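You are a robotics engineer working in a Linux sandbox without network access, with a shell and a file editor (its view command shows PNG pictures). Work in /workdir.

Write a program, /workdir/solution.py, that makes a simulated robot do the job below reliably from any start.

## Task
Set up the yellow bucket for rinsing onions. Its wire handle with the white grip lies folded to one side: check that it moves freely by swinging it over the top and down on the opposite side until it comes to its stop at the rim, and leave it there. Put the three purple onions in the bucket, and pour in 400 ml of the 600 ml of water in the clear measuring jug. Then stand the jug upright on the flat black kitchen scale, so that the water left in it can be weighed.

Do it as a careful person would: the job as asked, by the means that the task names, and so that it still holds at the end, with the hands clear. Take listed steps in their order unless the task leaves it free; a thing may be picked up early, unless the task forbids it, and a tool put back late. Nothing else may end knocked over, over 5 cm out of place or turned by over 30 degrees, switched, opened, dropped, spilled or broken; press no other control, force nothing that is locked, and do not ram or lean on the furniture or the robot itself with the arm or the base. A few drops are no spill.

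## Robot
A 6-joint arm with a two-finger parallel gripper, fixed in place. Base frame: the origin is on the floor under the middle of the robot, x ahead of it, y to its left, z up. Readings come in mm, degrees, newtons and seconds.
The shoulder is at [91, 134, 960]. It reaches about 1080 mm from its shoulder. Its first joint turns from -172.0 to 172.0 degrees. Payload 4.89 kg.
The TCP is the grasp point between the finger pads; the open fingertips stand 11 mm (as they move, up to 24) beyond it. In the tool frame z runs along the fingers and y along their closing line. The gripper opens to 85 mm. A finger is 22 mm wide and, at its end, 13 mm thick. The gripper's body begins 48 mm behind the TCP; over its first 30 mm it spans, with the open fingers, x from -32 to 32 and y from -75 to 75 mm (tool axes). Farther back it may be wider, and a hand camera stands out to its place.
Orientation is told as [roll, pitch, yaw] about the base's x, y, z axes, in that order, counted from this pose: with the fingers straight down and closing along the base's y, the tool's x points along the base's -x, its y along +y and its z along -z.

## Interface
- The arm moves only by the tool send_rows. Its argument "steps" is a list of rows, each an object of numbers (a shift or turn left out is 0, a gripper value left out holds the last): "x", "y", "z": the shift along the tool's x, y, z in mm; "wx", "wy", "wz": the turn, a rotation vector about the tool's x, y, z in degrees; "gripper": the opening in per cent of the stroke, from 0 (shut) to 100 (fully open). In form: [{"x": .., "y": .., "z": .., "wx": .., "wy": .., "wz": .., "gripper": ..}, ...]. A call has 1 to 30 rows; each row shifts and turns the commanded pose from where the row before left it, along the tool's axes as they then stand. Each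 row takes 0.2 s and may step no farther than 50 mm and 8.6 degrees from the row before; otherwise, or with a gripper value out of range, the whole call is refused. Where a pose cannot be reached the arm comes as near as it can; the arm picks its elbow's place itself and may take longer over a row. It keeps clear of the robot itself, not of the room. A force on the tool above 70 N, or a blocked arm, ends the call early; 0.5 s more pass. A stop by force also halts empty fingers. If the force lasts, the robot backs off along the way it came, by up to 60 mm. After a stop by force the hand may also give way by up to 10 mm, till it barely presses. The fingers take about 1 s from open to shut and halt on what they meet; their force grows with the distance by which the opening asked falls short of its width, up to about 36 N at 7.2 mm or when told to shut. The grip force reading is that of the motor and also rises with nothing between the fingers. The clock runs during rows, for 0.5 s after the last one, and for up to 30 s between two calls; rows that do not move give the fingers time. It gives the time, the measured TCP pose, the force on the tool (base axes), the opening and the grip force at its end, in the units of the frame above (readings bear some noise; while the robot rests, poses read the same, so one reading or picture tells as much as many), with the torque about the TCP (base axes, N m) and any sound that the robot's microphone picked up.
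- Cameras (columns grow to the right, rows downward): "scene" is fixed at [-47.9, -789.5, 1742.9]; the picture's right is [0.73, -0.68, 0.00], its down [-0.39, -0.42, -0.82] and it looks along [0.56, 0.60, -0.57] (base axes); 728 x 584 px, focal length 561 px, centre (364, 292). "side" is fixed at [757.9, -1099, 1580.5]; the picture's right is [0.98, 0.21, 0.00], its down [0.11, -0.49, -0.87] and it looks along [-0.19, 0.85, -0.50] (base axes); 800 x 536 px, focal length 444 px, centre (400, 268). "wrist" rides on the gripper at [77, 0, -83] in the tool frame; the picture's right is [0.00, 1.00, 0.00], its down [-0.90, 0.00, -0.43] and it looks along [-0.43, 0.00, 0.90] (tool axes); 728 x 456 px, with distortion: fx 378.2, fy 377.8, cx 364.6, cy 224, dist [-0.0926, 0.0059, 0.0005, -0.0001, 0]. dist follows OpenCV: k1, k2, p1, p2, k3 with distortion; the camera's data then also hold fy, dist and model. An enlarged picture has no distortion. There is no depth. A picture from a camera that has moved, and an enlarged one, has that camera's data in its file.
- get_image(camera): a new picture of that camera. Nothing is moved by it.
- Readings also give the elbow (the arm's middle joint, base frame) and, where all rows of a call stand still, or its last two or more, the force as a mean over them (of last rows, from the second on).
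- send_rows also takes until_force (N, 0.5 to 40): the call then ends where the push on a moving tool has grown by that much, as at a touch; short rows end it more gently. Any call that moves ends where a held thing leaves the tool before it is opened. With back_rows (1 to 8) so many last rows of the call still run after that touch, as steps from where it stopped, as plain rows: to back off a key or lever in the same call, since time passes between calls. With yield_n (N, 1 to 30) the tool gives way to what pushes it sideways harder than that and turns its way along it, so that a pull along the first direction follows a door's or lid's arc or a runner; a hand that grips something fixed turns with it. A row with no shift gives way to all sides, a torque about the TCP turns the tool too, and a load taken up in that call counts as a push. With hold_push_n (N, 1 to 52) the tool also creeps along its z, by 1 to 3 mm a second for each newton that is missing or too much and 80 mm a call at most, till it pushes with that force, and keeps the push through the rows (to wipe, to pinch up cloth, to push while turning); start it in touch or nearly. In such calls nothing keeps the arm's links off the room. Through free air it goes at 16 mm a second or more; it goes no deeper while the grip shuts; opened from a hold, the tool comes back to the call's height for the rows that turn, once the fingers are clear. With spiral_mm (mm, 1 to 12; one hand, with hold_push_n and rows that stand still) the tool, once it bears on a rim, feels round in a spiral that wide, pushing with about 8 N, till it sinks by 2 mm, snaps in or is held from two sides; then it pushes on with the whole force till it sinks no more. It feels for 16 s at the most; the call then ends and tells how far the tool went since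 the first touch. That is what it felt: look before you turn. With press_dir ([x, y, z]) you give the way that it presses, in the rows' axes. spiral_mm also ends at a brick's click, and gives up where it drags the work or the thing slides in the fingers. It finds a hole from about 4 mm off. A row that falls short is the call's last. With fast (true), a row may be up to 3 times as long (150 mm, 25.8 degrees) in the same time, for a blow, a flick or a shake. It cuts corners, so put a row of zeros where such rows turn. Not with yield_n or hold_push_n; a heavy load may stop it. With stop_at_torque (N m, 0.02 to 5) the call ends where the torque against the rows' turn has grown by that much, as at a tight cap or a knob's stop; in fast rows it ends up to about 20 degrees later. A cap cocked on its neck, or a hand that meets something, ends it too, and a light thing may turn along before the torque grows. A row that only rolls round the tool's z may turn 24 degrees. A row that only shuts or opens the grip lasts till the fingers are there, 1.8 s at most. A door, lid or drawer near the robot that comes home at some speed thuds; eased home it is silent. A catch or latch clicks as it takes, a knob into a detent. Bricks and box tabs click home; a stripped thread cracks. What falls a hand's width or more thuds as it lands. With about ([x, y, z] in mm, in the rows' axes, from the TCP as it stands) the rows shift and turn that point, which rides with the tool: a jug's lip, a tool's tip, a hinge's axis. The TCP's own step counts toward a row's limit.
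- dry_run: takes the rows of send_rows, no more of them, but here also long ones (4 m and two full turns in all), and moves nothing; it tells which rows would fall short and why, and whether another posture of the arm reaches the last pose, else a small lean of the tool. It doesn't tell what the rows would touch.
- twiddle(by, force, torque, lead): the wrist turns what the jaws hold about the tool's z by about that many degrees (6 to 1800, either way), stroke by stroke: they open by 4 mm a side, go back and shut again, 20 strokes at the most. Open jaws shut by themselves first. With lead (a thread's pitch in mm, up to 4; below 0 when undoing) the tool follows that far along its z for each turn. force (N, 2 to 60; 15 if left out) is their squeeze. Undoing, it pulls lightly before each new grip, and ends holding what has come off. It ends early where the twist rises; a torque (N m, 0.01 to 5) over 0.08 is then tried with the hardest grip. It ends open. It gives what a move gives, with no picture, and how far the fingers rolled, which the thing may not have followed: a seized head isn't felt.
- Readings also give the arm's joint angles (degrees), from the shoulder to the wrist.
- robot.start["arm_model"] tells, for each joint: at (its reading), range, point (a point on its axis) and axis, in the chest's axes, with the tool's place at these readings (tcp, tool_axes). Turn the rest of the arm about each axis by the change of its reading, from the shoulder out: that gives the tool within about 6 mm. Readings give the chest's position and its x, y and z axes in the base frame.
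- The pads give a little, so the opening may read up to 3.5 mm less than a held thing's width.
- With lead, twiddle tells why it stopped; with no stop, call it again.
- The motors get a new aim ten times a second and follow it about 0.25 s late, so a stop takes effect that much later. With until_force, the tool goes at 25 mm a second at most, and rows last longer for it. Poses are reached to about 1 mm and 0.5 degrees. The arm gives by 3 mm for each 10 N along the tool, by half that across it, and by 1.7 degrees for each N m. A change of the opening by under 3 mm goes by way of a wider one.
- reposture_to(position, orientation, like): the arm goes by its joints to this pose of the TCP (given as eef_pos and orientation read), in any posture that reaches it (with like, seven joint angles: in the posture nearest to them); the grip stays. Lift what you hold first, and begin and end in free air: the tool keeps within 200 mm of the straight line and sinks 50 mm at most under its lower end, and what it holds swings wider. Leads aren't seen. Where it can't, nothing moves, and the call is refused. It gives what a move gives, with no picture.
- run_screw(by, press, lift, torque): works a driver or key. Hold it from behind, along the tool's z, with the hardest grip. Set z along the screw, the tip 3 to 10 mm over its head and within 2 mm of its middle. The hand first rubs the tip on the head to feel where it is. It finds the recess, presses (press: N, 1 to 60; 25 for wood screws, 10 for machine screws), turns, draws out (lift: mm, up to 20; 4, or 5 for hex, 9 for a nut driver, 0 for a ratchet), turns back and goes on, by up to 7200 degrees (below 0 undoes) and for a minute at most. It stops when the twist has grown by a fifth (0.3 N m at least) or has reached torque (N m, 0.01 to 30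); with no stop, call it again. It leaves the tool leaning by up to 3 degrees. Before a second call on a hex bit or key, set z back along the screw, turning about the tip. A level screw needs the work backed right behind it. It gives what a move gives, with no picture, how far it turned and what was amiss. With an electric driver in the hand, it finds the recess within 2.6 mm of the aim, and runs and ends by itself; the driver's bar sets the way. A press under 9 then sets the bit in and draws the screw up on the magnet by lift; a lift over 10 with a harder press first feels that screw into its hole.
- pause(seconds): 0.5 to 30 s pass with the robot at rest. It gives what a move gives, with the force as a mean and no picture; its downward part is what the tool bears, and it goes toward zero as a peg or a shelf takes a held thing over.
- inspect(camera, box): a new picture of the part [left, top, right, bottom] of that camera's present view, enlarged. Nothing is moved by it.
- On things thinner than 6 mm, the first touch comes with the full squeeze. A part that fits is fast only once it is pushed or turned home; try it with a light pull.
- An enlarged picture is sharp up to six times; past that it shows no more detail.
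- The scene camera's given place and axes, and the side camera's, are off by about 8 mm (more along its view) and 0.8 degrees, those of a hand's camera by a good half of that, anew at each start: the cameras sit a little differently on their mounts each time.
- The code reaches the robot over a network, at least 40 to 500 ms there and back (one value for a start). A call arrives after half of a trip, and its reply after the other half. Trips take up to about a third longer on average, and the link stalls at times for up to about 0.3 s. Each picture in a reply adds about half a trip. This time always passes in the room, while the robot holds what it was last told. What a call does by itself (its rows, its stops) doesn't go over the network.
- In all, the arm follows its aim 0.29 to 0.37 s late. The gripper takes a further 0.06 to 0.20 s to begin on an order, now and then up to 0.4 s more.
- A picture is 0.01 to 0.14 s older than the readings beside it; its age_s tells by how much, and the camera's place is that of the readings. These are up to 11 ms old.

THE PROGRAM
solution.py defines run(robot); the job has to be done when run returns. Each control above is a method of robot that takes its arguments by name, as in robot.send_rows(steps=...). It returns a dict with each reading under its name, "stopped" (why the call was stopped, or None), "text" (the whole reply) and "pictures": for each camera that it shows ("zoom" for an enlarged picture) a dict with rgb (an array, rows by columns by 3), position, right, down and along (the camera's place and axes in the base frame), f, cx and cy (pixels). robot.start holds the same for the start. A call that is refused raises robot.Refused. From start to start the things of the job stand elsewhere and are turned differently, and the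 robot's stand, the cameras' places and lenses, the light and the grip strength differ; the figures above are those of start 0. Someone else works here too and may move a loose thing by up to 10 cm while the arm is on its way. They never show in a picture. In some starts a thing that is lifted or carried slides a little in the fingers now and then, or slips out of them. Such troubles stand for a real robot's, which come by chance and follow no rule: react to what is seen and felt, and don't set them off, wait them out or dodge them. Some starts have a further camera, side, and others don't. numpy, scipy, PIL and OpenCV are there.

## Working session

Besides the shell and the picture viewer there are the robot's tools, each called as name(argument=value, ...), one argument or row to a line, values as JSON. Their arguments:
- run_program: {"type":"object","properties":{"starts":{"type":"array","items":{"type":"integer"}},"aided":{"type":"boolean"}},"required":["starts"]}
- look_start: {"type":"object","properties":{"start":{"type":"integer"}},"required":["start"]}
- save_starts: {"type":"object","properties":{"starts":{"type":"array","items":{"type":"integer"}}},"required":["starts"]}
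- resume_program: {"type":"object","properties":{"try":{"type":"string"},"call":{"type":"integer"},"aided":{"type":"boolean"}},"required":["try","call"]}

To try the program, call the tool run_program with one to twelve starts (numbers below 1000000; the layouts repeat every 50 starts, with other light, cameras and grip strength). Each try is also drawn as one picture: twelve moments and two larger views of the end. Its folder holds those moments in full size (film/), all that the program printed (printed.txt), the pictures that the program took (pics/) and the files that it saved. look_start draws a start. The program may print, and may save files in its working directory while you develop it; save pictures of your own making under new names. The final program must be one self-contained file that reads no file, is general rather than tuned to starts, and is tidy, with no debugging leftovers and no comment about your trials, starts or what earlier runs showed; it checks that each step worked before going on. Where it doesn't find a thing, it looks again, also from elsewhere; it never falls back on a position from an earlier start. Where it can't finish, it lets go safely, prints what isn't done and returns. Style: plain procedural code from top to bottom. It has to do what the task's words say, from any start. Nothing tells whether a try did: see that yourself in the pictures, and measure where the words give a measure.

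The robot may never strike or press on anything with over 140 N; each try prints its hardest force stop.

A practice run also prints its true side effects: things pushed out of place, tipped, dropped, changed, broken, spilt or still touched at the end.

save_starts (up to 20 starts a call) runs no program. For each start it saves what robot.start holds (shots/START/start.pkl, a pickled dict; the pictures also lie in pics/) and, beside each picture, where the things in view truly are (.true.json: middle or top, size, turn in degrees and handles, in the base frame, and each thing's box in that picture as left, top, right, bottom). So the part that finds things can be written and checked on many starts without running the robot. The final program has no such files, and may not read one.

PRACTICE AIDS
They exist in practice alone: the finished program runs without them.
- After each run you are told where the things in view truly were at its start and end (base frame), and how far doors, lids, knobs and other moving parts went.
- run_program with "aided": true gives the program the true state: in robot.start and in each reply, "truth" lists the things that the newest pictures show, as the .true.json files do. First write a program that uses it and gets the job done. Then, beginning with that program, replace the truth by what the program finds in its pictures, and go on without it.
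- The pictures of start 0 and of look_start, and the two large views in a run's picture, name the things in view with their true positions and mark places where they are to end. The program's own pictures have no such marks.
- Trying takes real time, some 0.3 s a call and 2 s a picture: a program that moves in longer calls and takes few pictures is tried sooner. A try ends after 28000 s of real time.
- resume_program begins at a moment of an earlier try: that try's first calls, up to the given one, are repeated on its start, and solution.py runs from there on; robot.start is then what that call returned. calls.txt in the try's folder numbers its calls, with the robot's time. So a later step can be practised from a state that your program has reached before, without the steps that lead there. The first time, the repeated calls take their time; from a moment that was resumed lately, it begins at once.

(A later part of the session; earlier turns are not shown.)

View /workdir/m.png

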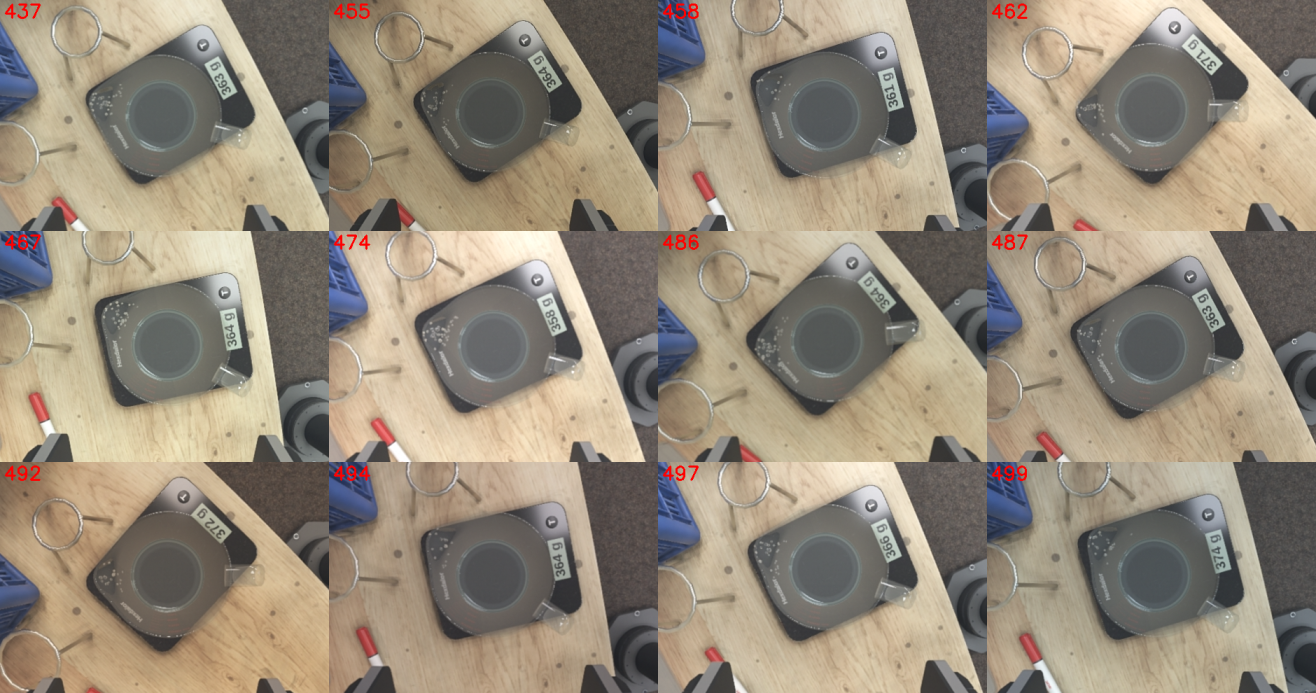

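```bash
cd /workdir && cat build.sh && sh build.sh final && wc solution.py && grep -n "open(\|imwrite\|\.save(\|pickle\|logwrap" solution.py; python3 -c "import ast;ast.parse(open('solution.py').read())"; diff -r src dev/src_052 && echo same
```

```text
cd /workdir; cat src/*.py > dev/sol.py; if [ "$1" = final ]; then cp dev/sol.py solution.py; else cat src/*.py dev/logwrap.py > solution.py; fi; python3 -m pyflakes dev/sol.py 2>/dev/null; python3 -c "import sys; sys.path.insert(0,'dev'); import sol"
 1549  9286 71165 solution.py
same
```

```bash
cd /workdir && ls && ls tries 2>/dev/null | tail -20
```

```text
build.sh
dev
m.png
m0.png
m1.png
mont.py
pics
runs
shots
solution.py
src
start0
summ.py
summ2.py
```

run_program(
  starts=[501,506,510,513,517,523,528,530,534,539,542,545],
)

```text
start 501: the program ran to its end; ended at 462 s after 163 calls; force stops 0; side effects: none; picture: runs/053_start501/film.png
truly, at the start (base frame, mm): bucket handle middle [643.0, 167.0, 1138.0], turned to -93.0 degrees (shut 93.0, open -93.0); red onion middle [490.0, 51.0, 932.0], turned 85.0 degrees; bucket middle [614.0, 297.0, 1032.0], turned -167.0 degrees; red onion middle [692.0, -97.0, 931.0], turned -174.0 degrees; red onion middle [913.0, -40.0, 926.0], turned -13.0 degrees; measuring jug middle [645.0, -266.0, 972.0], turned 23.0 degrees; kitchen scale pan top [612.0, -500.0, 918.0], turned -90.0 degrees
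truly, at the end (base frame, mm): bucket handle middle [588.0, 429.0, 1138.0], turned to 93.0 degrees (shut 93.0, open -93.0); red onion middle [632.0, 295.0, 936.0], turned 141.0 degrees; bucket middle [617.0, 300.0, 1032.0], turned -167.0 degrees; red onion middle [696.0, 307.0, 928.0], turned -27.0 degrees; red onion middle [587.0, 246.0, 930.0], turned 14.0 degrees; measuring jug middle [603.0, -486.0, 990.0], turned 138.0 degrees; kitchen scale pan top [612.0, -500.0, 918.0], turned -90.0 degrees; large sizing ring middle [810.0, -564.0, 949.0], turned 0.0 degrees; kitchen scale middle [594.0, -500.0, 909.0], turned -90.0 degrees; small sizing ring middle [655.0, -659.0, 936.0], turned 0.0 degrees; kitchen scale tare button middle [508.0, -555.0, 919.0], slid to -0.0 (shut 0.0, open 2.0); marker pen middle [824.0, -400.0, 909.0], turned -82.0 degrees; lid middle [974.0, -470.0, 996.0], turned -90.0 degrees; onion middle [816.0, -724.0, 941.0], turned 0.0 degrees; onion middle [882.0, -680.0, 944.0], turned 0.0 degrees; sample box middle [974.0, -470.0, 949.0], turned -90.0 degrees
truly, parts that move: bucket handle turns from 93 (shut) to -93 (open) degrees: -93 at the start, -93 to 93 on the way, 93 at the end; kitchen scale tare button slides from 0 (shut) to 2 (open) mm: -0 at the start, -0 to -0 on the way, -0 at the end; spray bottle trigger turns from 0 (shut) to 20 (open) degrees: -0 at the start, -0 to -0 on the way, -0 at the end; left packing bench drawer slides from 0 (shut) to 415 (open) mm: 0 at the start, 0 to 0 on the way, 0 at the end
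The job is done; 401 ml were poured.

start 506: the program ran to its end; ended at 555 s after 194 calls; force stops 0; side effects: none; picture: runs/053_start506/film.png
truly, at the start (base frame, mm): bucket handle middle [626.0, 50.0, 1138.0], turned to -93.0 degrees (shut 93.0, open -93.0); red onion middle [549.0, -43.0, 932.0], turned 144.0 degrees; bucket middle [602.0, 180.0, 1032.0], turned -170.0 degrees; red onion middle [644.0, -35.0, 931.0], turned -98.0 degrees; red onion middle [782.0, -218.0, 926.0], turned 164.0 degrees; measuring jug middle [520.0, -281.0, 972.0], turned 49.0 degrees; kitchen scale pan top [612.0, -550.0, 918.0], turned -90.0 degrees
truly, at the end (base frame, mm): bucket handle middle [585.0, 320.0, 1138.0], turned to 93.0 degrees (shut 93.0, open -93.0); red onion middle [597.0, 181.0, 936.0], turned 169.0 degrees; bucket middle [607.0, 189.0, 1032.0], turned -171.0 degrees; red onion middle [567.0, 122.0, 933.0], turned 13.0 degrees; red onion middle [535.0, 178.0, 933.0], turned -167.0 degrees; measuring jug middle [601.0, -531.0, 990.0], turned 134.0 degrees; kitchen scale pan top [612.0, -550.0, 918.0], turned -90.0 degrees; kitchen scale middle [594.0, -550.0, 909.0], turned -90.0 degrees; large sizing ring middle [810.0, -614.0, 949.0], turned 0.0 degrees; small sizing ring middle [655.0, -709.0, 936.0], turned 0.0 degrees; kitchen scale tare button middle [508.0, -605.0, 919.0], slid to -0.0 (shut 0.0, open 2.0); marker pen middle [824.0, -450.0, 909.0], turned -82.0 degrees; lid middle [974.0, -520.0, 996.0], turned -90.0 degrees; onion middle [816.0, -774.0, 941.0], turned 0.0 degrees; onion middle [882.0, -730.0, 944.0], turned 0.0 degrees; sample box middle [974.0, -520.0, 949.0], turned -90.0 degrees
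truly, parts that move: bucket handle turns from 93 (shut) to -93 (open) degrees: -93 at the start, -93 to 93 on the way, 93 at the end; kitchen scale tare button slides from 0 (shut) to 2 (open) mm: -0 at the start, -0 to -0 on the way, -0 at the end; spray bottle trigger turns from 0 (shut) to 20 (open) degrees: -0 at the start, -0 to -0 on the way, -0 at the end; left packing bench drawer slides from 0 (shut) to 415 (open) mm: 0 at the start, 0 to 0 on the way, 0 at the end; right packing bench drawer slides from 0 (shut) to 415 (open) mm: 0 at the start, 0 to 0 on the way, 0 at the end
The job is done; 397 ml were poured.

start 510: the program ran to its end; ended at 483 s after 172 calls; force stops 0; side effects: none; picture: runs/053_start510/film.png
truly, at the start (base frame, mm): bucket handle middle [713.0, 164.0, 1138.0], turned to -93.0 degrees (shut 93.0, open -93.0); red onion middle [728.0, -47.0, 932.0], turned -22.0 degrees; bucket middle [582.0, 186.0, 1032.0], turned -99.0 degrees; red onion middle [696.0, -200.0, 931.0], turned 100.0 degrees; red onion middle [828.0, -328.0, 926.0], turned -165.0 degrees; measuring jug middle [499.0, -304.0, 972.0], turned 82.0 degrees; kitchen scale pan top [612.0, -550.0, 918.0], turned -90.0 degrees
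truly, at the end (base frame, mm): bucket handle middle [449.0, 215.0, 1138.0], turned to 93.0 degrees (shut 93.0, open -93.0); red onion middle [559.0, 248.0, 936.0], turned -16.0 degrees; bucket middle [580.0, 192.0, 1032.0], turned -100.0 degrees; red onion middle [593.0, 192.0, 935.0], turned 147.0 degrees; red onion middle [632.0, 230.0, 932.0], turned -114.0 degrees; measuring jug middle [599.0, -535.0, 990.0], turned 130.0 degrees; kitchen scale pan top [612.0, -550.0, 918.0], turned -90.0 degrees; kitchen scale middle [594.0, -550.0, 909.0], turned -90.0 degrees; large sizing ring middle [810.0, -614.0, 949.0], turned 0.0 degrees; small sizing ring middle [655.0, -709.0, 936.0], turned 0.0 degrees; kitchen scale tare button middle [508.0, -605.0, 919.0], slid to -0.0 (shut 0.0, open 2.0); marker pen middle [824.0, -450.0, 909.0], turned -82.0 degrees; lid middle [974.0, -520.0, 996.0], turned -90.0 degrees; onion middle [816.0, -774.0, 941.0], turned 0.0 degrees; onion middle [882.0, -730.0, 944.0], turned 0.0 degrees; sample box middle [974.0, -520.0, 949.0], turned -90.0 degrees
truly, parts that move: bucket handle turns from 93 (shut) to -93 (open) degrees: -93 at the start, -93 to 93 on the way, 93 at the end; kitchen scale tare button slides from 0 (shut) to 2 (open) mm: -0 at the start, -0 to -0 on the way, -0 at the end; spray bottle trigger turns from 0 (shut) to 20 (open) degrees: -0 at the start, -0 to -0 on the way, -0 at the end; left packing bench drawer slides from 0 (shut) to 415 (open) mm: 0 at the start, 0 to 0 on the way, 0 at the end
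The job is done; 398 ml were poured.

start 513: the program ran to its end; ended at 615 s after 219 calls; force stops 0; side effects: none; picture: runs/053_start513/film.png
truly, at the start (base frame, mm): bucket handle middle [519.0, 331.0, 1138.0], turned to -93.0 degrees (shut 93.0, open -93.0); red onion middle [512.0, -66.0, 932.0], turned -36.0 degrees; bucket middle [550.0, 202.0, 1032.0], turned 14.0 degrees; red onion middle [667.0, -38.0, 931.0], turned -86.0 degrees; red onion middle [688.0, -262.0, 926.0], turned -120.0 degrees; measuring jug middle [507.0, -260.0, 972.0], turned 32.0 degrees; kitchen scale pan top [562.0, -550.0, 918.0], turned -90.0 degrees
truly, at the end (base frame, mm): bucket handle middle [594.0, 63.0, 1138.0], turned to 93.0 degrees (shut 93.0, open -93.0); red onion middle [518.0, 209.0, 936.0], turned 11.0 degrees; bucket middle [559.0, 191.0, 1032.0], turned 15.0 degrees; red onion middle [573.0, 176.0, 934.0], turned -53.0 degrees; red onion middle [577.0, 267.0, 930.0], turned 26.0 degrees; measuring jug middle [546.0, -536.0, 990.0], turned 136.0 degrees; kitchen scale pan top [562.0, -550.0, 918.0], turned -90.0 degrees; large sizing ring middle [760.0, -614.0, 949.0], turned 0.0 degrees; kitchen scale middle [544.0, -550.0, 909.0], turned -90.0 degrees; small sizing ring middle [605.0, -709.0, 936.0], turned 0.0 degrees; kitchen scale tare button middle [458.0, -605.0, 919.0], slid to -0.0 (shut 0.0, open 2.0); marker pen middle [774.0, -450.0, 909.0], turned -82.0 degrees; lid middle [924.0, -520.0, 996.0], turned -90.0 degrees; onion middle [766.0, -774.0, 941.0], turned 0.0 degrees; onion middle [832.0, -730.0, 944.0], turned 0.0 degrees; sample box middle [924.0, -520.0, 949.0], turned -90.0 degrees
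truly, parts that move: bucket handle turns from 93 (shut) to -93 (open) degrees: -93 at the start, -93 to 93 on the way, 93 at the end; spray bottle trigger turns from 0 (shut) to 20 (open) degrees: -0 at the start, -0 to -0 on the way, -0 at the end; kitchen scale tare button slides from 0 (shut) to 2 (open) mm: -0 at the start, -0 to -0 on the way, -0 at the end; left packing bench drawer slides from 0 (shut) to 415 (open) mm: 0 at the start, 0 to 0 on the way, 0 at the end; right packing bench drawer slides from 0 (shut) to 415 (open) mm: 0 at the start, 0 to 0 on the way, 0 at the end
The job is done; 391 ml were poured.

start 517: the program ran to its end; ended at 481 s after 161 calls; force stops 0; side effects: none; picture: runs/053_start517/film.png
truly, at the start (base frame, mm): bucket handle middle [719.0, 93.0, 1138.0], turned to -93.0 degrees (shut 93.0, open -93.0); red onion middle [610.0, -14.0, 932.0], turned -47.0 degrees; bucket middle [711.0, 225.0, 1032.0], turned -177.0 degrees; red onion middle [752.0, -35.0, 931.0], turned -92.0 degrees; red onion middle [764.0, -228.0, 926.0], turned -101.0 degrees; measuring jug middle [592.0, -234.0, 972.0], turned 25.0 degrees; kitchen scale pan top [662.0, -550.0, 918.0], turned -90.0 degrees
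truly, at the end (base frame, mm): bucket handle middle [707.0, 360.0, 1138.0], turned to 93.0 degrees (shut 93.0, open -93.0); red onion middle [711.0, 222.0, 936.0], turned -10.0 degrees; bucket middle [715.0, 228.0, 1032.0], turned -177.0 degrees; red onion middle [760.0, 175.0, 931.0], turned -155.0 degrees; red onion middle [785.0, 249.0, 929.0], turned -73.0 degrees; measuring jug middle [647.0, -536.0, 990.0], turned 138.0 degrees; kitchen scale pan top [662.0, -550.0, 918.0], turned -90.0 degrees; kitchen scale middle [644.0, -550.0, 909.0], turned -90.0 degrees; large sizing ring middle [860.0, -614.0, 949.0], turned 0.0 degrees; small sizing ring middle [705.0, -709.0, 936.0], turned 0.0 degrees; kitchen scale tare button middle [558.0, -605.0, 919.0], slid to -0.0 (shut 0.0, open 2.0); marker pen middle [874.0, -450.0, 909.0], turned -82.0 degrees; lid middle [1024.0, -520.0, 996.0], turned -90.0 degrees; onion middle [866.0, -774.0, 941.0], turned 0.0 degrees; onion middle [932.0, -730.0, 944.0], turned 0.0 degrees; sample box middle [1024.0, -520.0, 949.0], turned -90.0 degrees
truly, parts that move: bucket handle turns from 93 (shut) to -93 (open) degrees: -93 at the start, -93 to 93 on the way, 93 at the end; kitchen scale tare button slides from 0 (shut) to 2 (open) mm: -0 at the start, -0 to -0 on the way, -0 at the end; spray bottle trigger turns from 0 (shut) to 20 (open) degrees: -0 at the start, -0 to -0 on the way, -0 at the end; left packing bench drawer slides from 0 (shut) to 415 (open) mm: 0 at the start, 0 to 0 on the way, 0 at the end; right packing bench drawer slides from 0 (shut) to 415 (open) mm: 0 at the start, 0 to 0 on the way, 0 at the end
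The job is done; 396 ml were poured.

start 523: the program ran to its end; ended at 422 s after 152 calls; force stops 0; side effects: jug tipped; spilled 206 ml or g; jug was dropped, not set down; something was spilt; picture: runs/053_start523/film.png
truly, at the start (base frame, mm): bucket handle middle [682.0, 390.0, 1138.0], turned to -93.0 degrees (shut 93.0, open -93.0); red onion middle [608.0, -123.0, 932.0], turned 155.0 degrees; bucket middle [627.0, 269.0, 1032.0], turned -24.0 degrees; red onion middle [644.0, -4.0, 931.0], turned 153.0 degrees; red onion middle [842.0, -123.0, 926.0], turned 4.0 degrees; measuring jug middle [633.0, -272.0, 972.0], turned -157.0 degrees; kitchen scale pan top [662.0, -500.0, 918.0], turned -90.0 degrees
truly, at the end (base frame, mm): bucket handle middle [575.0, 142.0, 1138.0], turned to 93.0 degrees (shut 93.0, open -93.0); red onion middle [641.0, 263.0, 936.0], turned -158.0 degrees; bucket middle [629.0, 263.0, 1032.0], turned -24.0 degrees; red onion middle [699.0, 289.0, 929.0], turned 29.0 degrees; red onion middle [690.0, 220.0, 931.0], turned 72.0 degrees; measuring jug middle [733.0, -114.0, 948.0], turned -63.0 degrees; kitchen scale pan top [662.0, -500.0, 918.0], turned -90.0 degrees; spray bottle trigger middle [1054.0, -83.0, 1125.0], turned to -0.0 degrees (shut 0.0, open 20.0)
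truly, parts that move: bucket handle turns from 93 (shut) to -93 (open) degrees: -93 at the start, -93 to 93 on the way, 93 at the end; kitchen scale tare button slides from 0 (shut) to 2 (open) mm: -0 at the start, -0 to -0 on the way, -0 at the end; spray bottle trigger turns from 0 (shut) to 20 (open) degrees: -0 at the start, -0 to -0 on the way, -0 at the end; left packing bench drawer slides from 0 (shut) to 415 (open) mm: 0 at the start, 0 to 0 on the way, 0 at the end; right packing bench drawer slides from 0 (shut) to 415 (open) mm: 0 at the start, 0 to 0 on the way, 0 at the end
Not done: stand the jug on the scale. Why: the jug slid in the fingers and could not be gripped anew.

start 528: the program ran to its end; ended at 458 s after 163 calls; force stops 0; side effects: none; picture: runs/053_start528/film.png
truly, at the start (base frame, mm): bucket handle middle [619.0, 312.0, 1138.0], turned to -93.0 degrees (shut 93.0, open -93.0); red onion middle [512.0, -42.0, 932.0], turned -38.0 degrees; bucket middle [597.0, 181.0, 1032.0], turned -9.0 degrees; red onion middle [901.0, 17.0, 931.0], turned -8.0 degrees; red onion middle [781.0, -267.0, 926.0], turned 179.0 degrees; measuring jug middle [615.0, -204.0, 972.0], turned 176.0 degrees; kitchen scale pan top [612.0, -500.0, 918.0], turned -90.0 degrees
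truly, at the end (base frame, mm): bucket handle middle [579.0, 45.0, 1138.0], turned to 93.0 degrees (shut 93.0, open -93.0); red onion middle [559.0, 208.0, 936.0], turned -9.0 degrees; bucket middle [602.0, 176.0, 1032.0], turned -10.0 degrees; red onion middle [533.0, 145.0, 935.0], turned 47.0 degrees; red onion middle [624.0, 249.0, 930.0], turned 54.0 degrees; measuring jug middle [594.0, -488.0, 990.0], turned 140.0 degrees; kitchen scale pan top [612.0, -500.0, 918.0], turned -90.0 degrees; large sizing ring middle [810.0, -564.0, 949.0], turned 0.0 degrees; kitchen scale middle [594.0, -500.0, 909.0], turned -90.0 degrees; small sizing ring middle [655.0, -659.0, 936.0], turned 0.0 degrees; kitchen scale tare button middle [508.0, -555.0, 919.0], slid to -0.0 (shut 0.0, open 2.0); marker pen middle [824.0, -400.0, 909.0], turned -82.0 degrees; lid middle [974.0, -470.0, 996.0], turned -90.0 degrees; onion middle [816.0, -724.0, 941.0], turned 0.0 degrees; onion middle [882.0, -680.0, 944.0], turned 0.0 degrees; sample box middle [974.0, -470.0, 949.0], turned -90.0 degrees
truly, parts that move: bucket handle turns from 93 (shut) to -93 (open) degrees: -93 at the start, -93 to 93 on the way, 93 at the end; kitchen scale tare button slides from 0 (shut) to 2 (open) mm: -0 at the start, -0 to -0 on the way, -0 at the end; spray bottle trigger turns from 0 (shut) to 20 (open) degrees: -0 at the start, -0 to -0 on the way, -0 at the end; left packing bench drawer slides from 0 (shut) to 415 (open) mm: 0 at the start, 0 to 0 on the way, 0 at the end; right packing bench drawer slides from 0 (shut) to 415 (open) mm: 0 at the start, 0 to 0 on the way, 0 at the end
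The job is done; 397 ml were poured.

start 530: the program ran to its end; ended at 508 s after 170 calls; force stops 0; side effects: none; picture: runs/053_start530/film.png
truly, at the start (base frame, mm): bucket handle middle [464.0, 265.0, 1138.0], turned to -93.0 degrees (shut 93.0, open -93.0); red onion middle [490.0, -29.0, 932.0], turned -139.0 degrees; bucket middle [596.0, 278.0, 1032.0], turned 96.0 degrees; red onion middle [638.0, 54.0, 931.0], turned -97.0 degrees; red onion middle [761.0, -325.0, 926.0], turned 74.0 degrees; measuring jug middle [519.0, -357.0, 972.0], turned -17.0 degrees; kitchen scale pan top [612.0, -550.0, 918.0], turned -90.0 degrees
truly, at the end (base frame, mm): bucket handle middle [730.0, 297.0, 1138.0], turned to 93.0 degrees (shut 93.0, open -93.0); red onion middle [607.0, 291.0, 936.0], turned -139.0 degrees; bucket middle [598.0, 282.0, 1032.0], turned 96.0 degrees; red onion middle [624.0, 356.0, 935.0], turned -7.0 degrees; red onion middle [554.0, 343.0, 929.0], turned -47.0 degrees; measuring jug middle [599.0, -532.0, 990.0], turned 138.0 degrees; kitchen scale pan top [612.0, -550.0, 918.0], turned -90.0 degrees; kitchen scale middle [594.0, -550.0, 909.0], turned -90.0 degrees; large sizing ring middle [810.0, -614.0, 949.0], turned 0.0 degrees; small sizing ring middle [655.0, -709.0, 936.0], turned 0.0 degrees; kitchen scale tare button middle [508.0, -605.0, 919.0], slid to -0.0 (shut 0.0, open 2.0); marker pen middle [824.0, -450.0, 909.0], turned -82.0 degrees; lid middle [974.0, -520.0, 996.0], turned -90.0 degrees; onion middle [816.0, -774.0, 941.0], turned 0.0 degrees; onion middle [882.0, -730.0, 944.0], turned 0.0 degrees; sample box middle [974.0, -520.0, 949.0], turned -90.0 degrees
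truly, parts that move: bucket handle turns from 93 (shut) to -93 (open) degrees: -93 at the start, -93 to 93 on the way, 93 at the end; spray bottle trigger turns from 0 (shut) to 20 (open) degrees: -0 at the start, -0 to -0 on the way, -0 at the end; kitchen scale tare button slides from 0 (shut) to 2 (open) mm: -0 at the start, -0 to -0 on the way, -0 at the end; left packing bench drawer slides from 0 (shut) to 415 (open) mm: 0 at the start, 0 to 0 on the way, 0 at the end; right packing bench drawer slides from 0 (shut) to 415 (open) mm: 0 at the start, 0 to 0 on the way, 0 at the end
The job is done; 403 ml were poured.

start 534: the program ran to its end; ended at 464 s after 169 calls; force stops 0; side effects: none; picture: runs/053_start534/film.png
truly, at the start (base frame, mm): bucket handle middle [576.0, 353.0, 1138.0], turned to -93.0 degrees (shut 93.0, open -93.0); red onion middle [513.0, 4.0, 932.0], turned -127.0 degrees; bucket middle [564.0, 221.0, 1032.0], turned -5.0 degrees; red onion middle [689.0, -8.0, 931.0], turned 8.0 degrees; red onion middle [699.0, -131.0, 926.0], turned 101.0 degrees; measuring jug middle [540.0, -236.0, 972.0], turned -110.0 degrees; kitchen scale pan top [612.0, -500.0, 918.0], turned -90.0 degrees
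truly, at the end (base frame, mm): bucket handle middle [555.0, 86.0, 1138.0], turned to 93.0 degrees (shut 93.0, open -93.0); red onion middle [513.0, 221.0, 936.0], turned -47.0 degrees; bucket middle [566.0, 218.0, 1032.0], turned -5.0 degrees; red onion middle [573.0, 290.0, 929.0], turned -165.0 degrees; red onion middle [637.0, 216.0, 928.0], turned 0.0 degrees; measuring jug middle [601.0, -491.0, 990.0], turned 139.0 degrees; kitchen scale pan top [612.0, -500.0, 918.0], turned -90.0 degrees; large sizing ring middle [810.0, -564.0, 949.0], turned 0.0 degrees; kitchen scale middle [594.0, -500.0, 909.0], turned -90.0 degrees; small sizing ring middle [655.0, -659.0, 936.0], turned 0.0 degrees; kitchen scale tare button middle [508.0, -555.0, 919.0], slid to -0.0 (shut 0.0, open 2.0); marker pen middle [824.0, -400.0, 909.0], turned -82.0 degrees; lid middle [974.0, -470.0, 996.0], turned -90.0 degrees; onion middle [816.0, -724.0, 941.0], turned 0.0 degrees; onion middle [882.0, -680.0, 944.0], turned 0.0 degrees; sample box middle [974.0, -470.0, 949.0], turned -90.0 degrees
truly, parts that move: bucket handle turns from 93 (shut) to -93 (open) degrees: -93 at the start, -93 to 93 on the way, 93 at the end; kitchen scale tare button slides from 0 (shut) to 2 (open) mm: -0 at the start, -0 to -0 on the way, -0 at the end; spray bottle trigger turns from 0 (shut) to 20 (open) degrees: -0 at the start, -0 to -0 on the way, -0 at the end; left packing bench drawer slides from 0 (shut) to 415 (open) mm: 0 at the start, 0 to 0 on the way, 0 at the end; right packing bench drawer slides from 0 (shut) to 415 (open) mm: 0 at the start, 0 to 0 on the way, 0 at the end
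The job is done; 405 ml were poured.

start 539: the program ran to its end; ended at 537 s after 168 calls; force stops 0; side effects: none; picture: runs/053_start539/film.png
truly, at the start (base frame, mm): bucket handle middle [644.0, 93.0, 1138.0], turned to -93.0 degrees (shut 93.0, open -93.0); red onion middle [584.0, -286.0, 932.0], turned -163.0 degrees; bucket middle [691.0, 217.0, 1032.0], turned 159.0 degrees; red onion middle [761.0, -36.0, 931.0], turned 13.0 degrees; red onion middle [796.0, -461.0, 926.0], turned -157.0 degrees; measuring jug middle [807.0, -286.0, 972.0], turned 88.0 degrees; kitchen scale pan top [662.0, -600.0, 918.0], turned -90.0 degrees
truly, at the end (base frame, mm): bucket handle middle [743.0, 340.0, 1138.0], turned to 93.0 degrees (shut 93.0, open -93.0); red onion middle [702.0, 224.0, 936.0], turned -106.0 degrees; bucket middle [695.0, 216.0, 1032.0], turned 159.0 degrees; red onion middle [765.0, 200.0, 931.0], turned 76.0 degrees; red onion middle [664.0, 160.0, 930.0], turned 49.0 degrees; measuring jug middle [648.0, -585.0, 990.0], turned 136.0 degrees; kitchen scale pan top [662.0, -600.0, 918.0], turned -90.0 degrees; kitchen scale middle [644.0, -600.0, 909.0], turned -90.0 degrees; large sizing ring middle [860.0, -664.0, 949.0], turned 0.0 degrees; small sizing ring middle [705.0, -759.0, 936.0], turned 0.0 degrees; kitchen scale tare button middle [558.0, -655.0, 919.0], slid to -0.0 (shut 0.0, open 2.0); marker pen middle [874.0, -500.0, 909.0], turned -82.0 degrees; lid middle [1024.0, -570.0, 996.0], turned -90.0 degrees; onion middle [866.0, -824.0, 941.0], turned 0.0 degrees
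truly, parts that move: bucket handle turns from 93 (shut) to -93 (open) degrees: -93 at the start, -93 to 93 on the way, 93 at the end; spray bottle trigger turns from 0 (shut) to 20 (open) degrees: -0 at the start, -0 to -0 on the way, -0 at the end; left packing bench drawer slides from 0 (shut) to 415 (open) mm: 0 at the start, 0 to 0 on the way, 0 at the end; kitchen scale tare button slides from 0 (shut) to 2 (open) mm: -0 at the start, -0 to -0 on the way, -0 at the end
The job is done; 399 ml were poured.

start 542: the program ran to its end; ended at 479 s after 172 calls; force stops 0; side effects: none; picture: runs/053_start542/film.png
truly, at the start (base frame, mm): bucket handle middle [703.0, 221.0, 1138.0], turned to -93.0 degrees (shut 93.0, open -93.0); red onion middle [525.0, -40.0, 932.0], turned -137.0 degrees; bucket middle [575.0, 254.0, 1032.0], turned -104.0 degrees; red onion middle [687.0, -21.0, 931.0], turned 61.0 degrees; red onion middle [565.0, -148.0, 926.0], turned -74.0 degrees; measuring jug middle [665.0, -314.0, 972.0], turned -95.0 degrees; kitchen scale pan top [562.0, -550.0, 918.0], turned -90.0 degrees
truly, at the end (base frame, mm): bucket handle middle [447.0, 290.0, 1138.0], turned to 93.0 degrees (shut 93.0, open -93.0); red onion middle [588.0, 262.0, 936.0], turned -98.0 degrees; bucket middle [576.0, 257.0, 1032.0], turned -104.0 degrees; red onion middle [616.0, 318.0, 934.0], turned 35.0 degrees; red onion middle [640.0, 225.0, 930.0], turned 40.0 degrees; measuring jug middle [556.0, -531.0, 990.0], turned 131.0 degrees; kitchen scale pan top [562.0, -550.0, 918.0], turned -90.0 degrees; large sizing ring middle [760.0, -614.0, 949.0], turned 0.0 degrees; kitchen scale middle [544.0, -550.0, 909.0], turned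 -90.0 degrees; small sizing ring middle [605.0, -709.0, 936.0], turned 0.0 degrees; kitchen scale tare button middle [458.0, -605.0, 919.0], slid to -0.0 (shut 0.0, open 2.0); marker pen middle [774.0, -450.0, 909.0], turned -82.0 degrees; lid middle [924.0, -520.0, 996.0], turned -90.0 degrees; onion middle [766.0, -774.0, 941.0], turned 0.0 degrees; onion middle [832.0, -730.0, 944.0], turned 0.0 degrees; sample box middle [924.0, -520.0, 949.0], turned -90.0 degrees
truly, parts that move: bucket handle turns from 93 (shut) to -93 (open) degrees: -93 at the start, -93 to 93 on the way, 93 at the end; spray bottle trigger turns from 0 (shut) to 20 (open) degrees: -0 at the start, -0 to -0 on the way, -0 at the end; kitchen scale tare button slides from 0 (shut) to 2 (open) mm: -0 at the start, -0 to -0 on the way, -0 at the end; left packing bench drawer slides from 0 (shut) to 415 (open) mm: 0 at the start, 0 to 0 on the way, 0 at the end
The job is done; 397 ml were poured.

start 545: the program ran to its end; ended at 493 s after 163 calls; force stops 0; side effects: none; picture: runs/053_start545/film.png
truly, at the start (base frame, mm): bucket handle middle [614.0, 195.0, 1138.0], turned to -93.0 degrees (shut 93.0, open -93.0); red onion middle [481.0, 87.0, 932.0], turned 92.0 degrees; bucket middle [619.0, 328.0, 1032.0], turned 178.0 degrees; red onion middle [633.0, -12.0, 931.0], turned 109.0 degrees; red onion middle [938.0, 35.0, 926.0], turned 158.0 degrees; measuring jug middle [577.0, -227.0, 972.0], turned -47.0 degrees; kitchen scale pan top [612.0, -500.0, 918.0], turned -90.0 degrees
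truly, at the end (base frame, mm): bucket handle middle [628.0, 460.0, 1138.0], turned to 93.0 degrees (shut 93.0, open -93.0); red onion middle [633.0, 319.0, 936.0], turned 142.0 degrees; bucket middle [622.0, 327.0, 1032.0], turned 178.0 degrees; red onion middle [695.0, 313.0, 929.0], turned 39.0 degrees; red onion middle [572.0, 319.0, 930.0], turned -155.0 degrees; measuring jug middle [597.0, -486.0, 990.0], turned 139.0 degrees; kitchen scale pan top [612.0, -500.0, 918.0], turned -90.0 degrees; large sizing ring middle [810.0, -564.0, 949.0], turned 0.0 degrees; kitchen scale middle [594.0, -500.0, 909.0], turned -90.0 degrees; small sizing ring middle [655.0, -659.0, 936.0], turned 0.0 degrees; kitchen scale tare button middle [508.0, -555.0, 919.0], slid to -0.0 (shut 0.0, open 2.0); marker pen middle [824.0, -400.0, 909.0], turned -82.0 degrees; lid middle [974.0, -470.0, 996.0], turned -90.0 degrees; onion middle [816.0, -724.0, 941.0], turned 0.0 degrees; onion middle [882.0, -680.0, 944.0], turned 0.0 degrees; sample box middle [974.0, -470.0, 949.0], turned -90.0 degrees
truly, parts that move: bucket handle turns from 93 (shut) to -93 (open) degrees: -93 at the start, -93 to 93 on the way, 93 at the end; kitchen scale tare button slides from 0 (shut) to 2 (open) mm: -0 at the start, -0 to -0 on the way, -0 at the end; spray bottle trigger turns from 0 (shut) to 20 (open) degrees: -0 at the start, -0 to -0 on the way, -0 at the end
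The job is done; 399 ml were poured.
```

View /workdir/runs/053_start523/film.png

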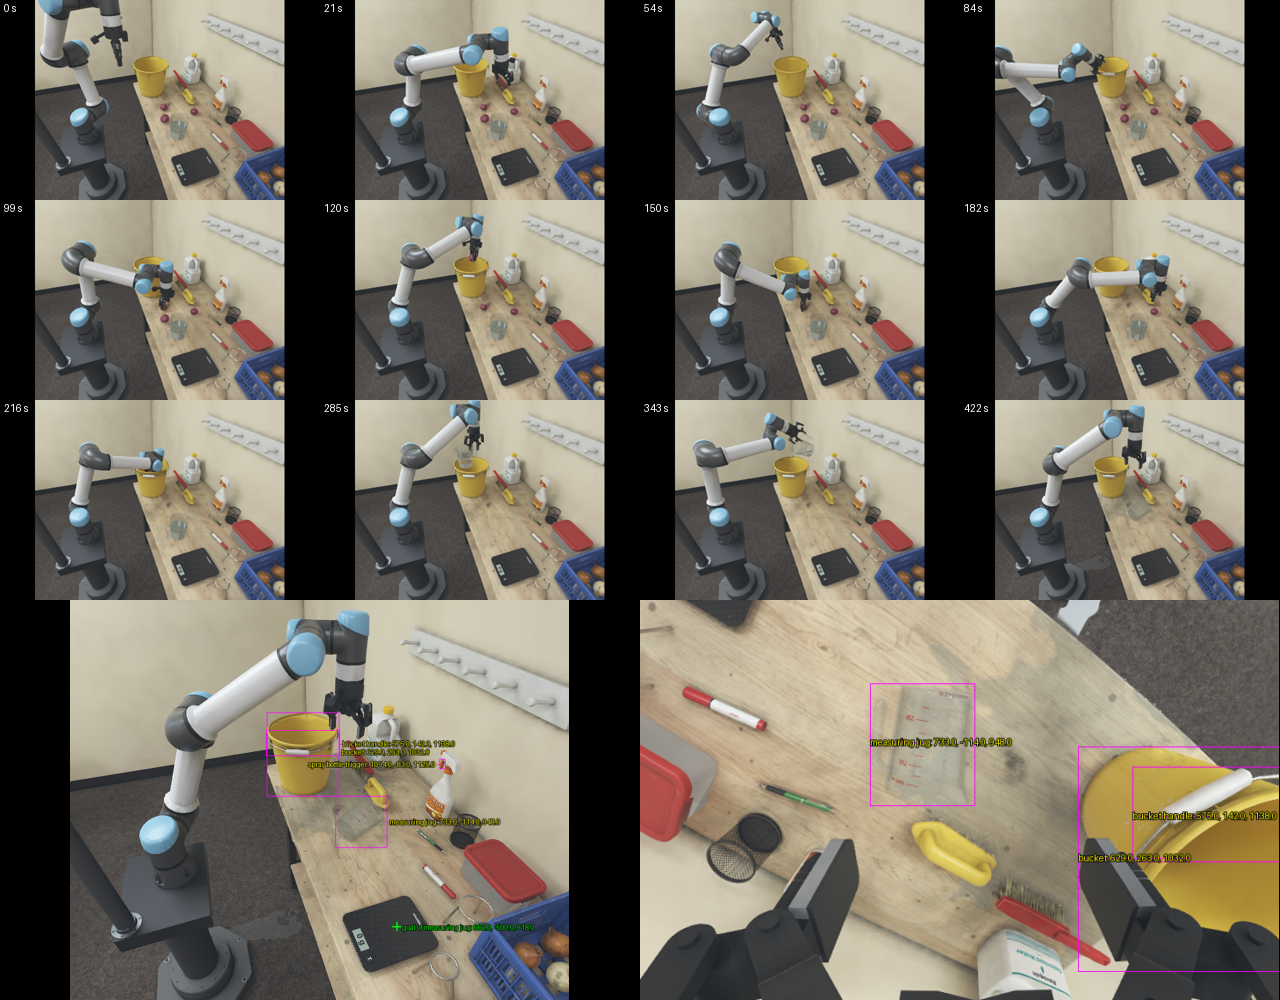

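```bash
cd /workdir && cat runs/053_start523/printed.txt; tail -40 runs/053_start523/calls.txt | cut -c1-260; ls runs/053_start523/pics | tail -20; cat src/70_jug.py
```

```text
Not done: stand the jug on the scale. Why: the jug slid in the fingers and could not be gripped anew.
113 261.2 s send_rows
114 263.3 s send_rows
115 265.9 s pause
116 268.8 s send_rows
117 278.5 s send_rows
118 284.9 s send_rows
119 285.9 s pause
120 286.0 s get_image
121 288.3 s send_rows
122 308.8 s pause
123 315.8 s send_rows
124 318.2 s send_rows
125 320.5 s send_rows
126 322.0 s pause
127 323.6 s pause
128 325.2 s pause
129 327.3 s send_rows
130 328.9 s pause
131 337.4 s pause
132 340.6 s send_rows
133 343.4 s send_rows
134 345.0 s pause
135 346.5 s pause
136 348.1 s pause
137 350.3 s send_rows
138 351.8 s pause
139 372.4 s pause
140 374.7 s send_rows
141 376.1 s send_rows
142 377.7 s pause
143 379.3 s pause
144 380.8 s pause
145 382.9 s send_rows
146 384.5 s pause
147 405.1 s pause
148 407.2 s send_rows
149 410.9 s send_rows
150 419.5 s send_rows
151 420.5 s pause
152 422.4 s send_rows
104_wrist.json
104_wrist.png
108_wrist.json
108_wrist.png
114_wrist.json
114_wrist.png
121_wrist.json
121_wrist.png
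125_wrist.json
125_wrist.png
128_wrist.json
128_wrist.png
131_wrist.json
131_wrist.png
135_wrist.json
135_wrist.png
138_wrist.json
138_wrist.png
149_wrist.json
149_wrist.png


# ---------------------------------------------------------------- the jug

def jug_hand_axes(spout, tilt, hold):
    """The hand on the jug's handle, the spout towards a bearing and tipped down by `tilt`.

    A hold tells on which side the camera is (roll), how far the hand leans to the side, from what
    height it comes down (hover), and how high on the jug the fingers are.
    """
    return about_z(spout) @ about_y(tilt - JUG_TAPER) @ hand_axes(hold['roll'], hold['lean'])


def standing_pose(foot, spout, hold):
    """The hand on the handle of the upright jug whose foot is at a place."""
    return foot - HOLD_OUT * heading(spout) + hold['height'] * UP, jug_hand_axes(spout, 0, hold)


def pouring_pose(plan, tilt):
    """The hand with the jug's lip over the plan's aim and all of the jug just above the bucket's rim.

    Up to ENTRY_TILT, before water runs, the jug comes in from nearer to the robot.
    """
    turn = about_z(plan['spout']) @ about_y(tilt)
    drop = (turn @ [JUG_LIP - JUG_FOOT, 0, JUG_HEIGHT])[2]
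    lip = plan['aim'] + max(0, 1 - tilt / ENTRY_TILT) * plan['pull'] + (BUCKET_HEIGHT + 25 + max(drop, 10)) * UP
    position = lip + turn @ [-JUG_LIP - HOLD_OUT, 0, plan['hold']['height'] - JUG_HEIGHT]
    return position, jug_hand_axes(plan['spout'], tilt, plan['hold'])


def jug_balls(hold):
    """Balls in the tool frame that stand for the held jug."""
    balls = [(*(out * heading(angle) + height * UP), 20)
             for angle in range(0, 360, 45) for out, height in ((34, 18), (38, 72), (42, 128))]
    balls = np.array(balls + [(JUG_LIP - 15, 0, JUG_HEIGHT - 12, 16), (-JUG_BAR, 0, 40, 16)])
    position, axes = standing_pose(np.zeros(3), 0, hold)
    return np.column_stack([(balls[:, :3] - position) @ axes, balls[:, 3]])


def plan_pour(s, hold):
    """Where to hold the lip, and with the spout at which bearing, so that the arm can tip the jug; or None."""
    foot, roll, best = s['bucket']['foot'], measured_joints(s)[5], (np.inf, None)
    inwards = -heading(bearing(foot - BASE))
    for short, spout, pull in itertools.product((0, 30, 60), range(-180, 180, 10), range(0, 241, 40)):
        plan = {'aim': foot + short * inwards - 10 * heading(spout), 'pull': pull * inwards, 'spout': spout, 'hold': hold}
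        path = joint_path(pouring_pose(plan, tilt) for tilt in range(0, LAST_TILT + 1, 6))
        if path is None:
            continue
        cost = np.abs(path[:, 4] - 90).max() + abs(path[0, 5] - roll) / 8 + pull / 10 + short
        cost += 3 * max(0, 25 - path[:, 2].min())
        if cost < best[0] and min(clearance(s, q, HOLD_WIDTH, ignore=s['jug']) for q in path) > 5:
            best = (cost, plan)
    return best[1]


def plan_standing(s, foot, hold):
    """The pose that stands the jug at a place with the hand on the robot's side of it, or None."""
    for turn in sorted(range(-135, 136, 15), key=abs):
        position, axes = standing_pose(foot, bearing(foot - BASE) + turn, hold)
        path = joint_path([(position + height * UP, axes) for height in (0, 60, 120)])
        if path is not None and np.abs(path[:, 5]).max() < 150:
            return position, axes
    return None


def plan_hold(s):
    """How to take the jug's handle so that the hand has room, and can pour and reach the scale."""
    jug = s['jug']
    for hover, lean, roll in itertools.product((120, 70), (0, 8, -8, 16, -16), (90, -90)):
        hold = {'lean': lean, 'roll': roll, 'hover': hover, 'height': HOLD_HEIGHT}
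        position, axes = standing_pose(jug['foot'], jug['facing'] + 180, hold)
        path = joint_path([(position + height * UP, axes) for height in (0, 60, hover)])
        if (path is not None and min(clearance(s, q, ignore=jug) for q in path) > 8
                and plan_standing(s, s['pan'], hold) and plan_pour(s, hold)):
            return hold
    raise Unfinished("the jug's handle is out of reach")


def load(s, seconds):
    """What the hand bears, in grams or millilitres."""
    return -rest(s, seconds)[2] * ML_PER_NEWTON


def holds_jug(s):
    """Whether the fingers still span the handle; it is noted how far the jug has slid in them."""
    hold = s['hold']
    if abs(finger_gap(s) - HOLD_WIDTH) > 5:
        return False
    hold['height'] = HOLD_HEIGHT + np.clip(SLIDE_PER_GAP * (hold['gap'] - finger_gap(s)), 0, 35)
    s['held'] = jug_balls(hold)
    return True


def lower(s, position):
    """Lower the held thing till it stands, the hand being about at a position. False if it met nothing."""
    if move(s, position - 25 * UP, step=8, until_force=3):
        return False
    return move(s, measured_pose(s)[0] - 3 * UP, step=3)


def release(s):
    set_fingers(s, OPEN)
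    s['held'] = None
    move(s, measured_pose(s)[0] + 110 * UP, step=20)


def lift_jug(s):
    """Grip the handle and lift it; whether the jug then hangs in the hand."""
    position = s['taken_at'][0]
    if not move(s, position, step=20, until_force=3):
        return False
    set_fingers(s, 0)
    s['hold']['gap'] = finger_gap(s)
    return (holds_jug(s) and move(s, position + 25 * UP, step=5) and load(s, 2) > 250
            and rise(s, 300) and holds_jug(s))


def take_jug(s):
    """Come down on the jug's handle, looking again at each stage, and lift the jug."""
    for _ in range(6):
        if not find_jug(s):
            raise Unfinished("the jug's handle could not be made out")
        s['hold'] = plan_hold(s)
        position, axes = s['taken_at'] = standing_pose(s['jug']['foot'], s['jug']['facing'] + 180, s['hold'])
        if not (travel(s, position + s['hold']['hover'] * UP, axes) and jug_in_place(s)
                and move(s, position + 65 * UP, step=20, until_force=3) and jug_in_place(s)):
            continue
        if lift_jug(s) and s['hold']['height'] < HOLD_HEIGHT + 12:
            s['jug'] = None
            return
        if holds_jug(s):
            lower(s, position)
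        release(s)
    raise Unfinished('the jug could not be taken')


def grip_jug_anew(s):
    """Stand the jug where it was taken, and grip its handle lower down again."""
    position, axes = s['taken_at']
    if travel(s, position + 90 * UP, axes, step=25, turn=4) and holds_jug(s) and lower(s, position):
        set_fingers(s, OPEN)
        s['held'] = None
        if lift_jug(s):
            return
    raise Unfinished('the jug slid in the fingers and could not be gripped anew')


def carry_jug(s, position, axes):
    """Carry the jug to a pose, with a new grip if it has slid far in the fingers."""
    if s['hold']['height'] > HOLD_HEIGHT + 22:
        grip_jug_anew(s)
    if not (travel(s, position, axes, step=25, turn=4) and holds_jug(s)):
        raise Unfinished('the jug slipped or was stopped on its way')


def sight_past_jug(s, see, position, axes):
    """What `see` finds as the hand turns at a pose. The held jug hides a part of each view."""
    views, found = [], (None, None)
    for turn in (0, 60, 120, -60, -120):
        q = inverse(position, about_z(turn) @ axes)
        if found[0] is None and q is not None and clearance(s, q, HOLD_WIDTH) > 5:
            carry_jug(s, position, about_z(turn) @ axes)
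            views.append(look(s))
            found = see(s, views)
    return found


def bring_jug_to_bucket(s):
    """Hold the upright jug ready by the bucket, seen to be in its place; gives the pour's plan."""
    for _ in range(6):
        plan, height = plan_pour(s, s['hold']), s['hold']['height']
        if plan is None:
            raise Unfinished('the arm cannot tip the jug over the bucket')
        foot, _ = sight_past_jug(s, see_bucket, *pouring_pose(plan, 0))
        if foot is None:
            raise Unfinished('the bucket could not be found again')
        if flat_distance(foot, s['bucket']['foot']) < 15:
            carry_jug(s, *pouring_pose(plan, 0))
            if abs(s['hold']['height'] - height) < 5:
                return plan
        s['bucket']['foot'] = foot
    raise Unfinished('the bucket does not stay in its place')


def tip_jug(s, plan, last, turn):
    """Tip the jug on or back to a tilt, a few rows at a time. False if cut short."""
    jug_axes = measured_pose(s)[1] @ jug_hand_axes(plan['spout'], 0, plan['hold']).T
    first = np.degrees(np.arctan2(jug_axes[:, 2] @ heading(plan['spout']), jug_axes[2, 2]))
    tilts = [first, ENTRY_TILT, last] if (first - ENTRY_TILT) * (last - ENTRY_TILT) < -50 else [first, last]
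    for start, end in zip(tilts, tilts[1:]):
        poses = paced(lambda share: pouring_pose(plan, start + share * (end - start)), 15, turn)
        count = len(poses) if max(start, end) <= ENTRY_TILT else 8
        if not all(follow(s, poses[row:row + count]) for row in range(0, len(poses), count)):
            return False
    return True


def pour(s):
    """Pour in ever smaller helpings, and weigh the jug after each, till the hand bears POUR_ML less."""
    plan = bring_jug_to_bucket(s)
    full, tilt, poured = load(s, 20), FIRST_TILT, 0.0
    try:
        for _ in range(9):
            if not tip_jug(s, plan, tilt, 1.5):
                break
            for _ in range(3):
                rest(s, 1)
            tip_jug(s, plan, tilt - 12, 2.5)
            rest(s, 1)
            poured = full - load(s, 8 if tilt == FIRST_TILT else 20)
            if poured > POUR_ML - 9 or not holds_jug(s):
                break
            tilt = min(tilt + min((POUR_ML - poured) / ML_PER_DEGREE - 0.2, 7), LAST_TILT)
    finally:
        tip_jug(s, plan, 0, 3)
    if not holds_jug(s):
        raise Unfinished('the jug slipped out of the hand')
    if poured < POUR_ML - 25:
        raise Unfinished(f'only {poured:.0f} ml were poured')
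    return poured


def bring_jug_to_scale(s):
    """Hold the jug above the pan, seen to be in its place."""
    for _ in range(4):
        pose = plan_standing(s, s['pan'], s['hold'])
        if pose is None:
            raise Unfinished('the scale is out of reach')
        above, axes = pose[0] + 120 * UP, pose[1]
        carry_jug(s, above, axes)
        if see_scale_in_place(s, look(s)):
            return
        pan, display = sight_past_jug(s, see_scale, above, axes)
        if pan is None:
            raise Unfinished('the scale could not be found again')
        if display @ s['display'] < 0:
            pan, display = pan + 2 * PAN_OFFSET * display, -display
        if flat_distance(pan, s['pan']) < 12:
            carry_jug(s, above, axes)
            return
        s['pan'], s['display'] = pan, display
    raise Unfinished('the scale does not stay in its place')


def stand_jug_on_scale(s):
    """Lower the jug till the pan bears it, let go, and see from above that it stands there."""
    bring_jug_to_scale(s)
    position = np.append(measured_pose(s)[0][:2], s['pan'][2] + HOLD_HEIGHT)
    if not (move(s, position + 70 * UP, step=20) and lower(s, position)):
        raise Unfinished("the jug did not meet the scale's pan")
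    release(s)
    s['jug'] = {'foot': s['pan'], 'facing': None}
    for turn in (0, 90, 90):
        go_to_view(s, s['pan'] + 80 * UP, hand_facing(s) + turn, 0, 320, 180)
        if see_jug_on_pan(s, look(s)):
            return
    raise Unfinished('the jug is not seen to stand on the pan')
```

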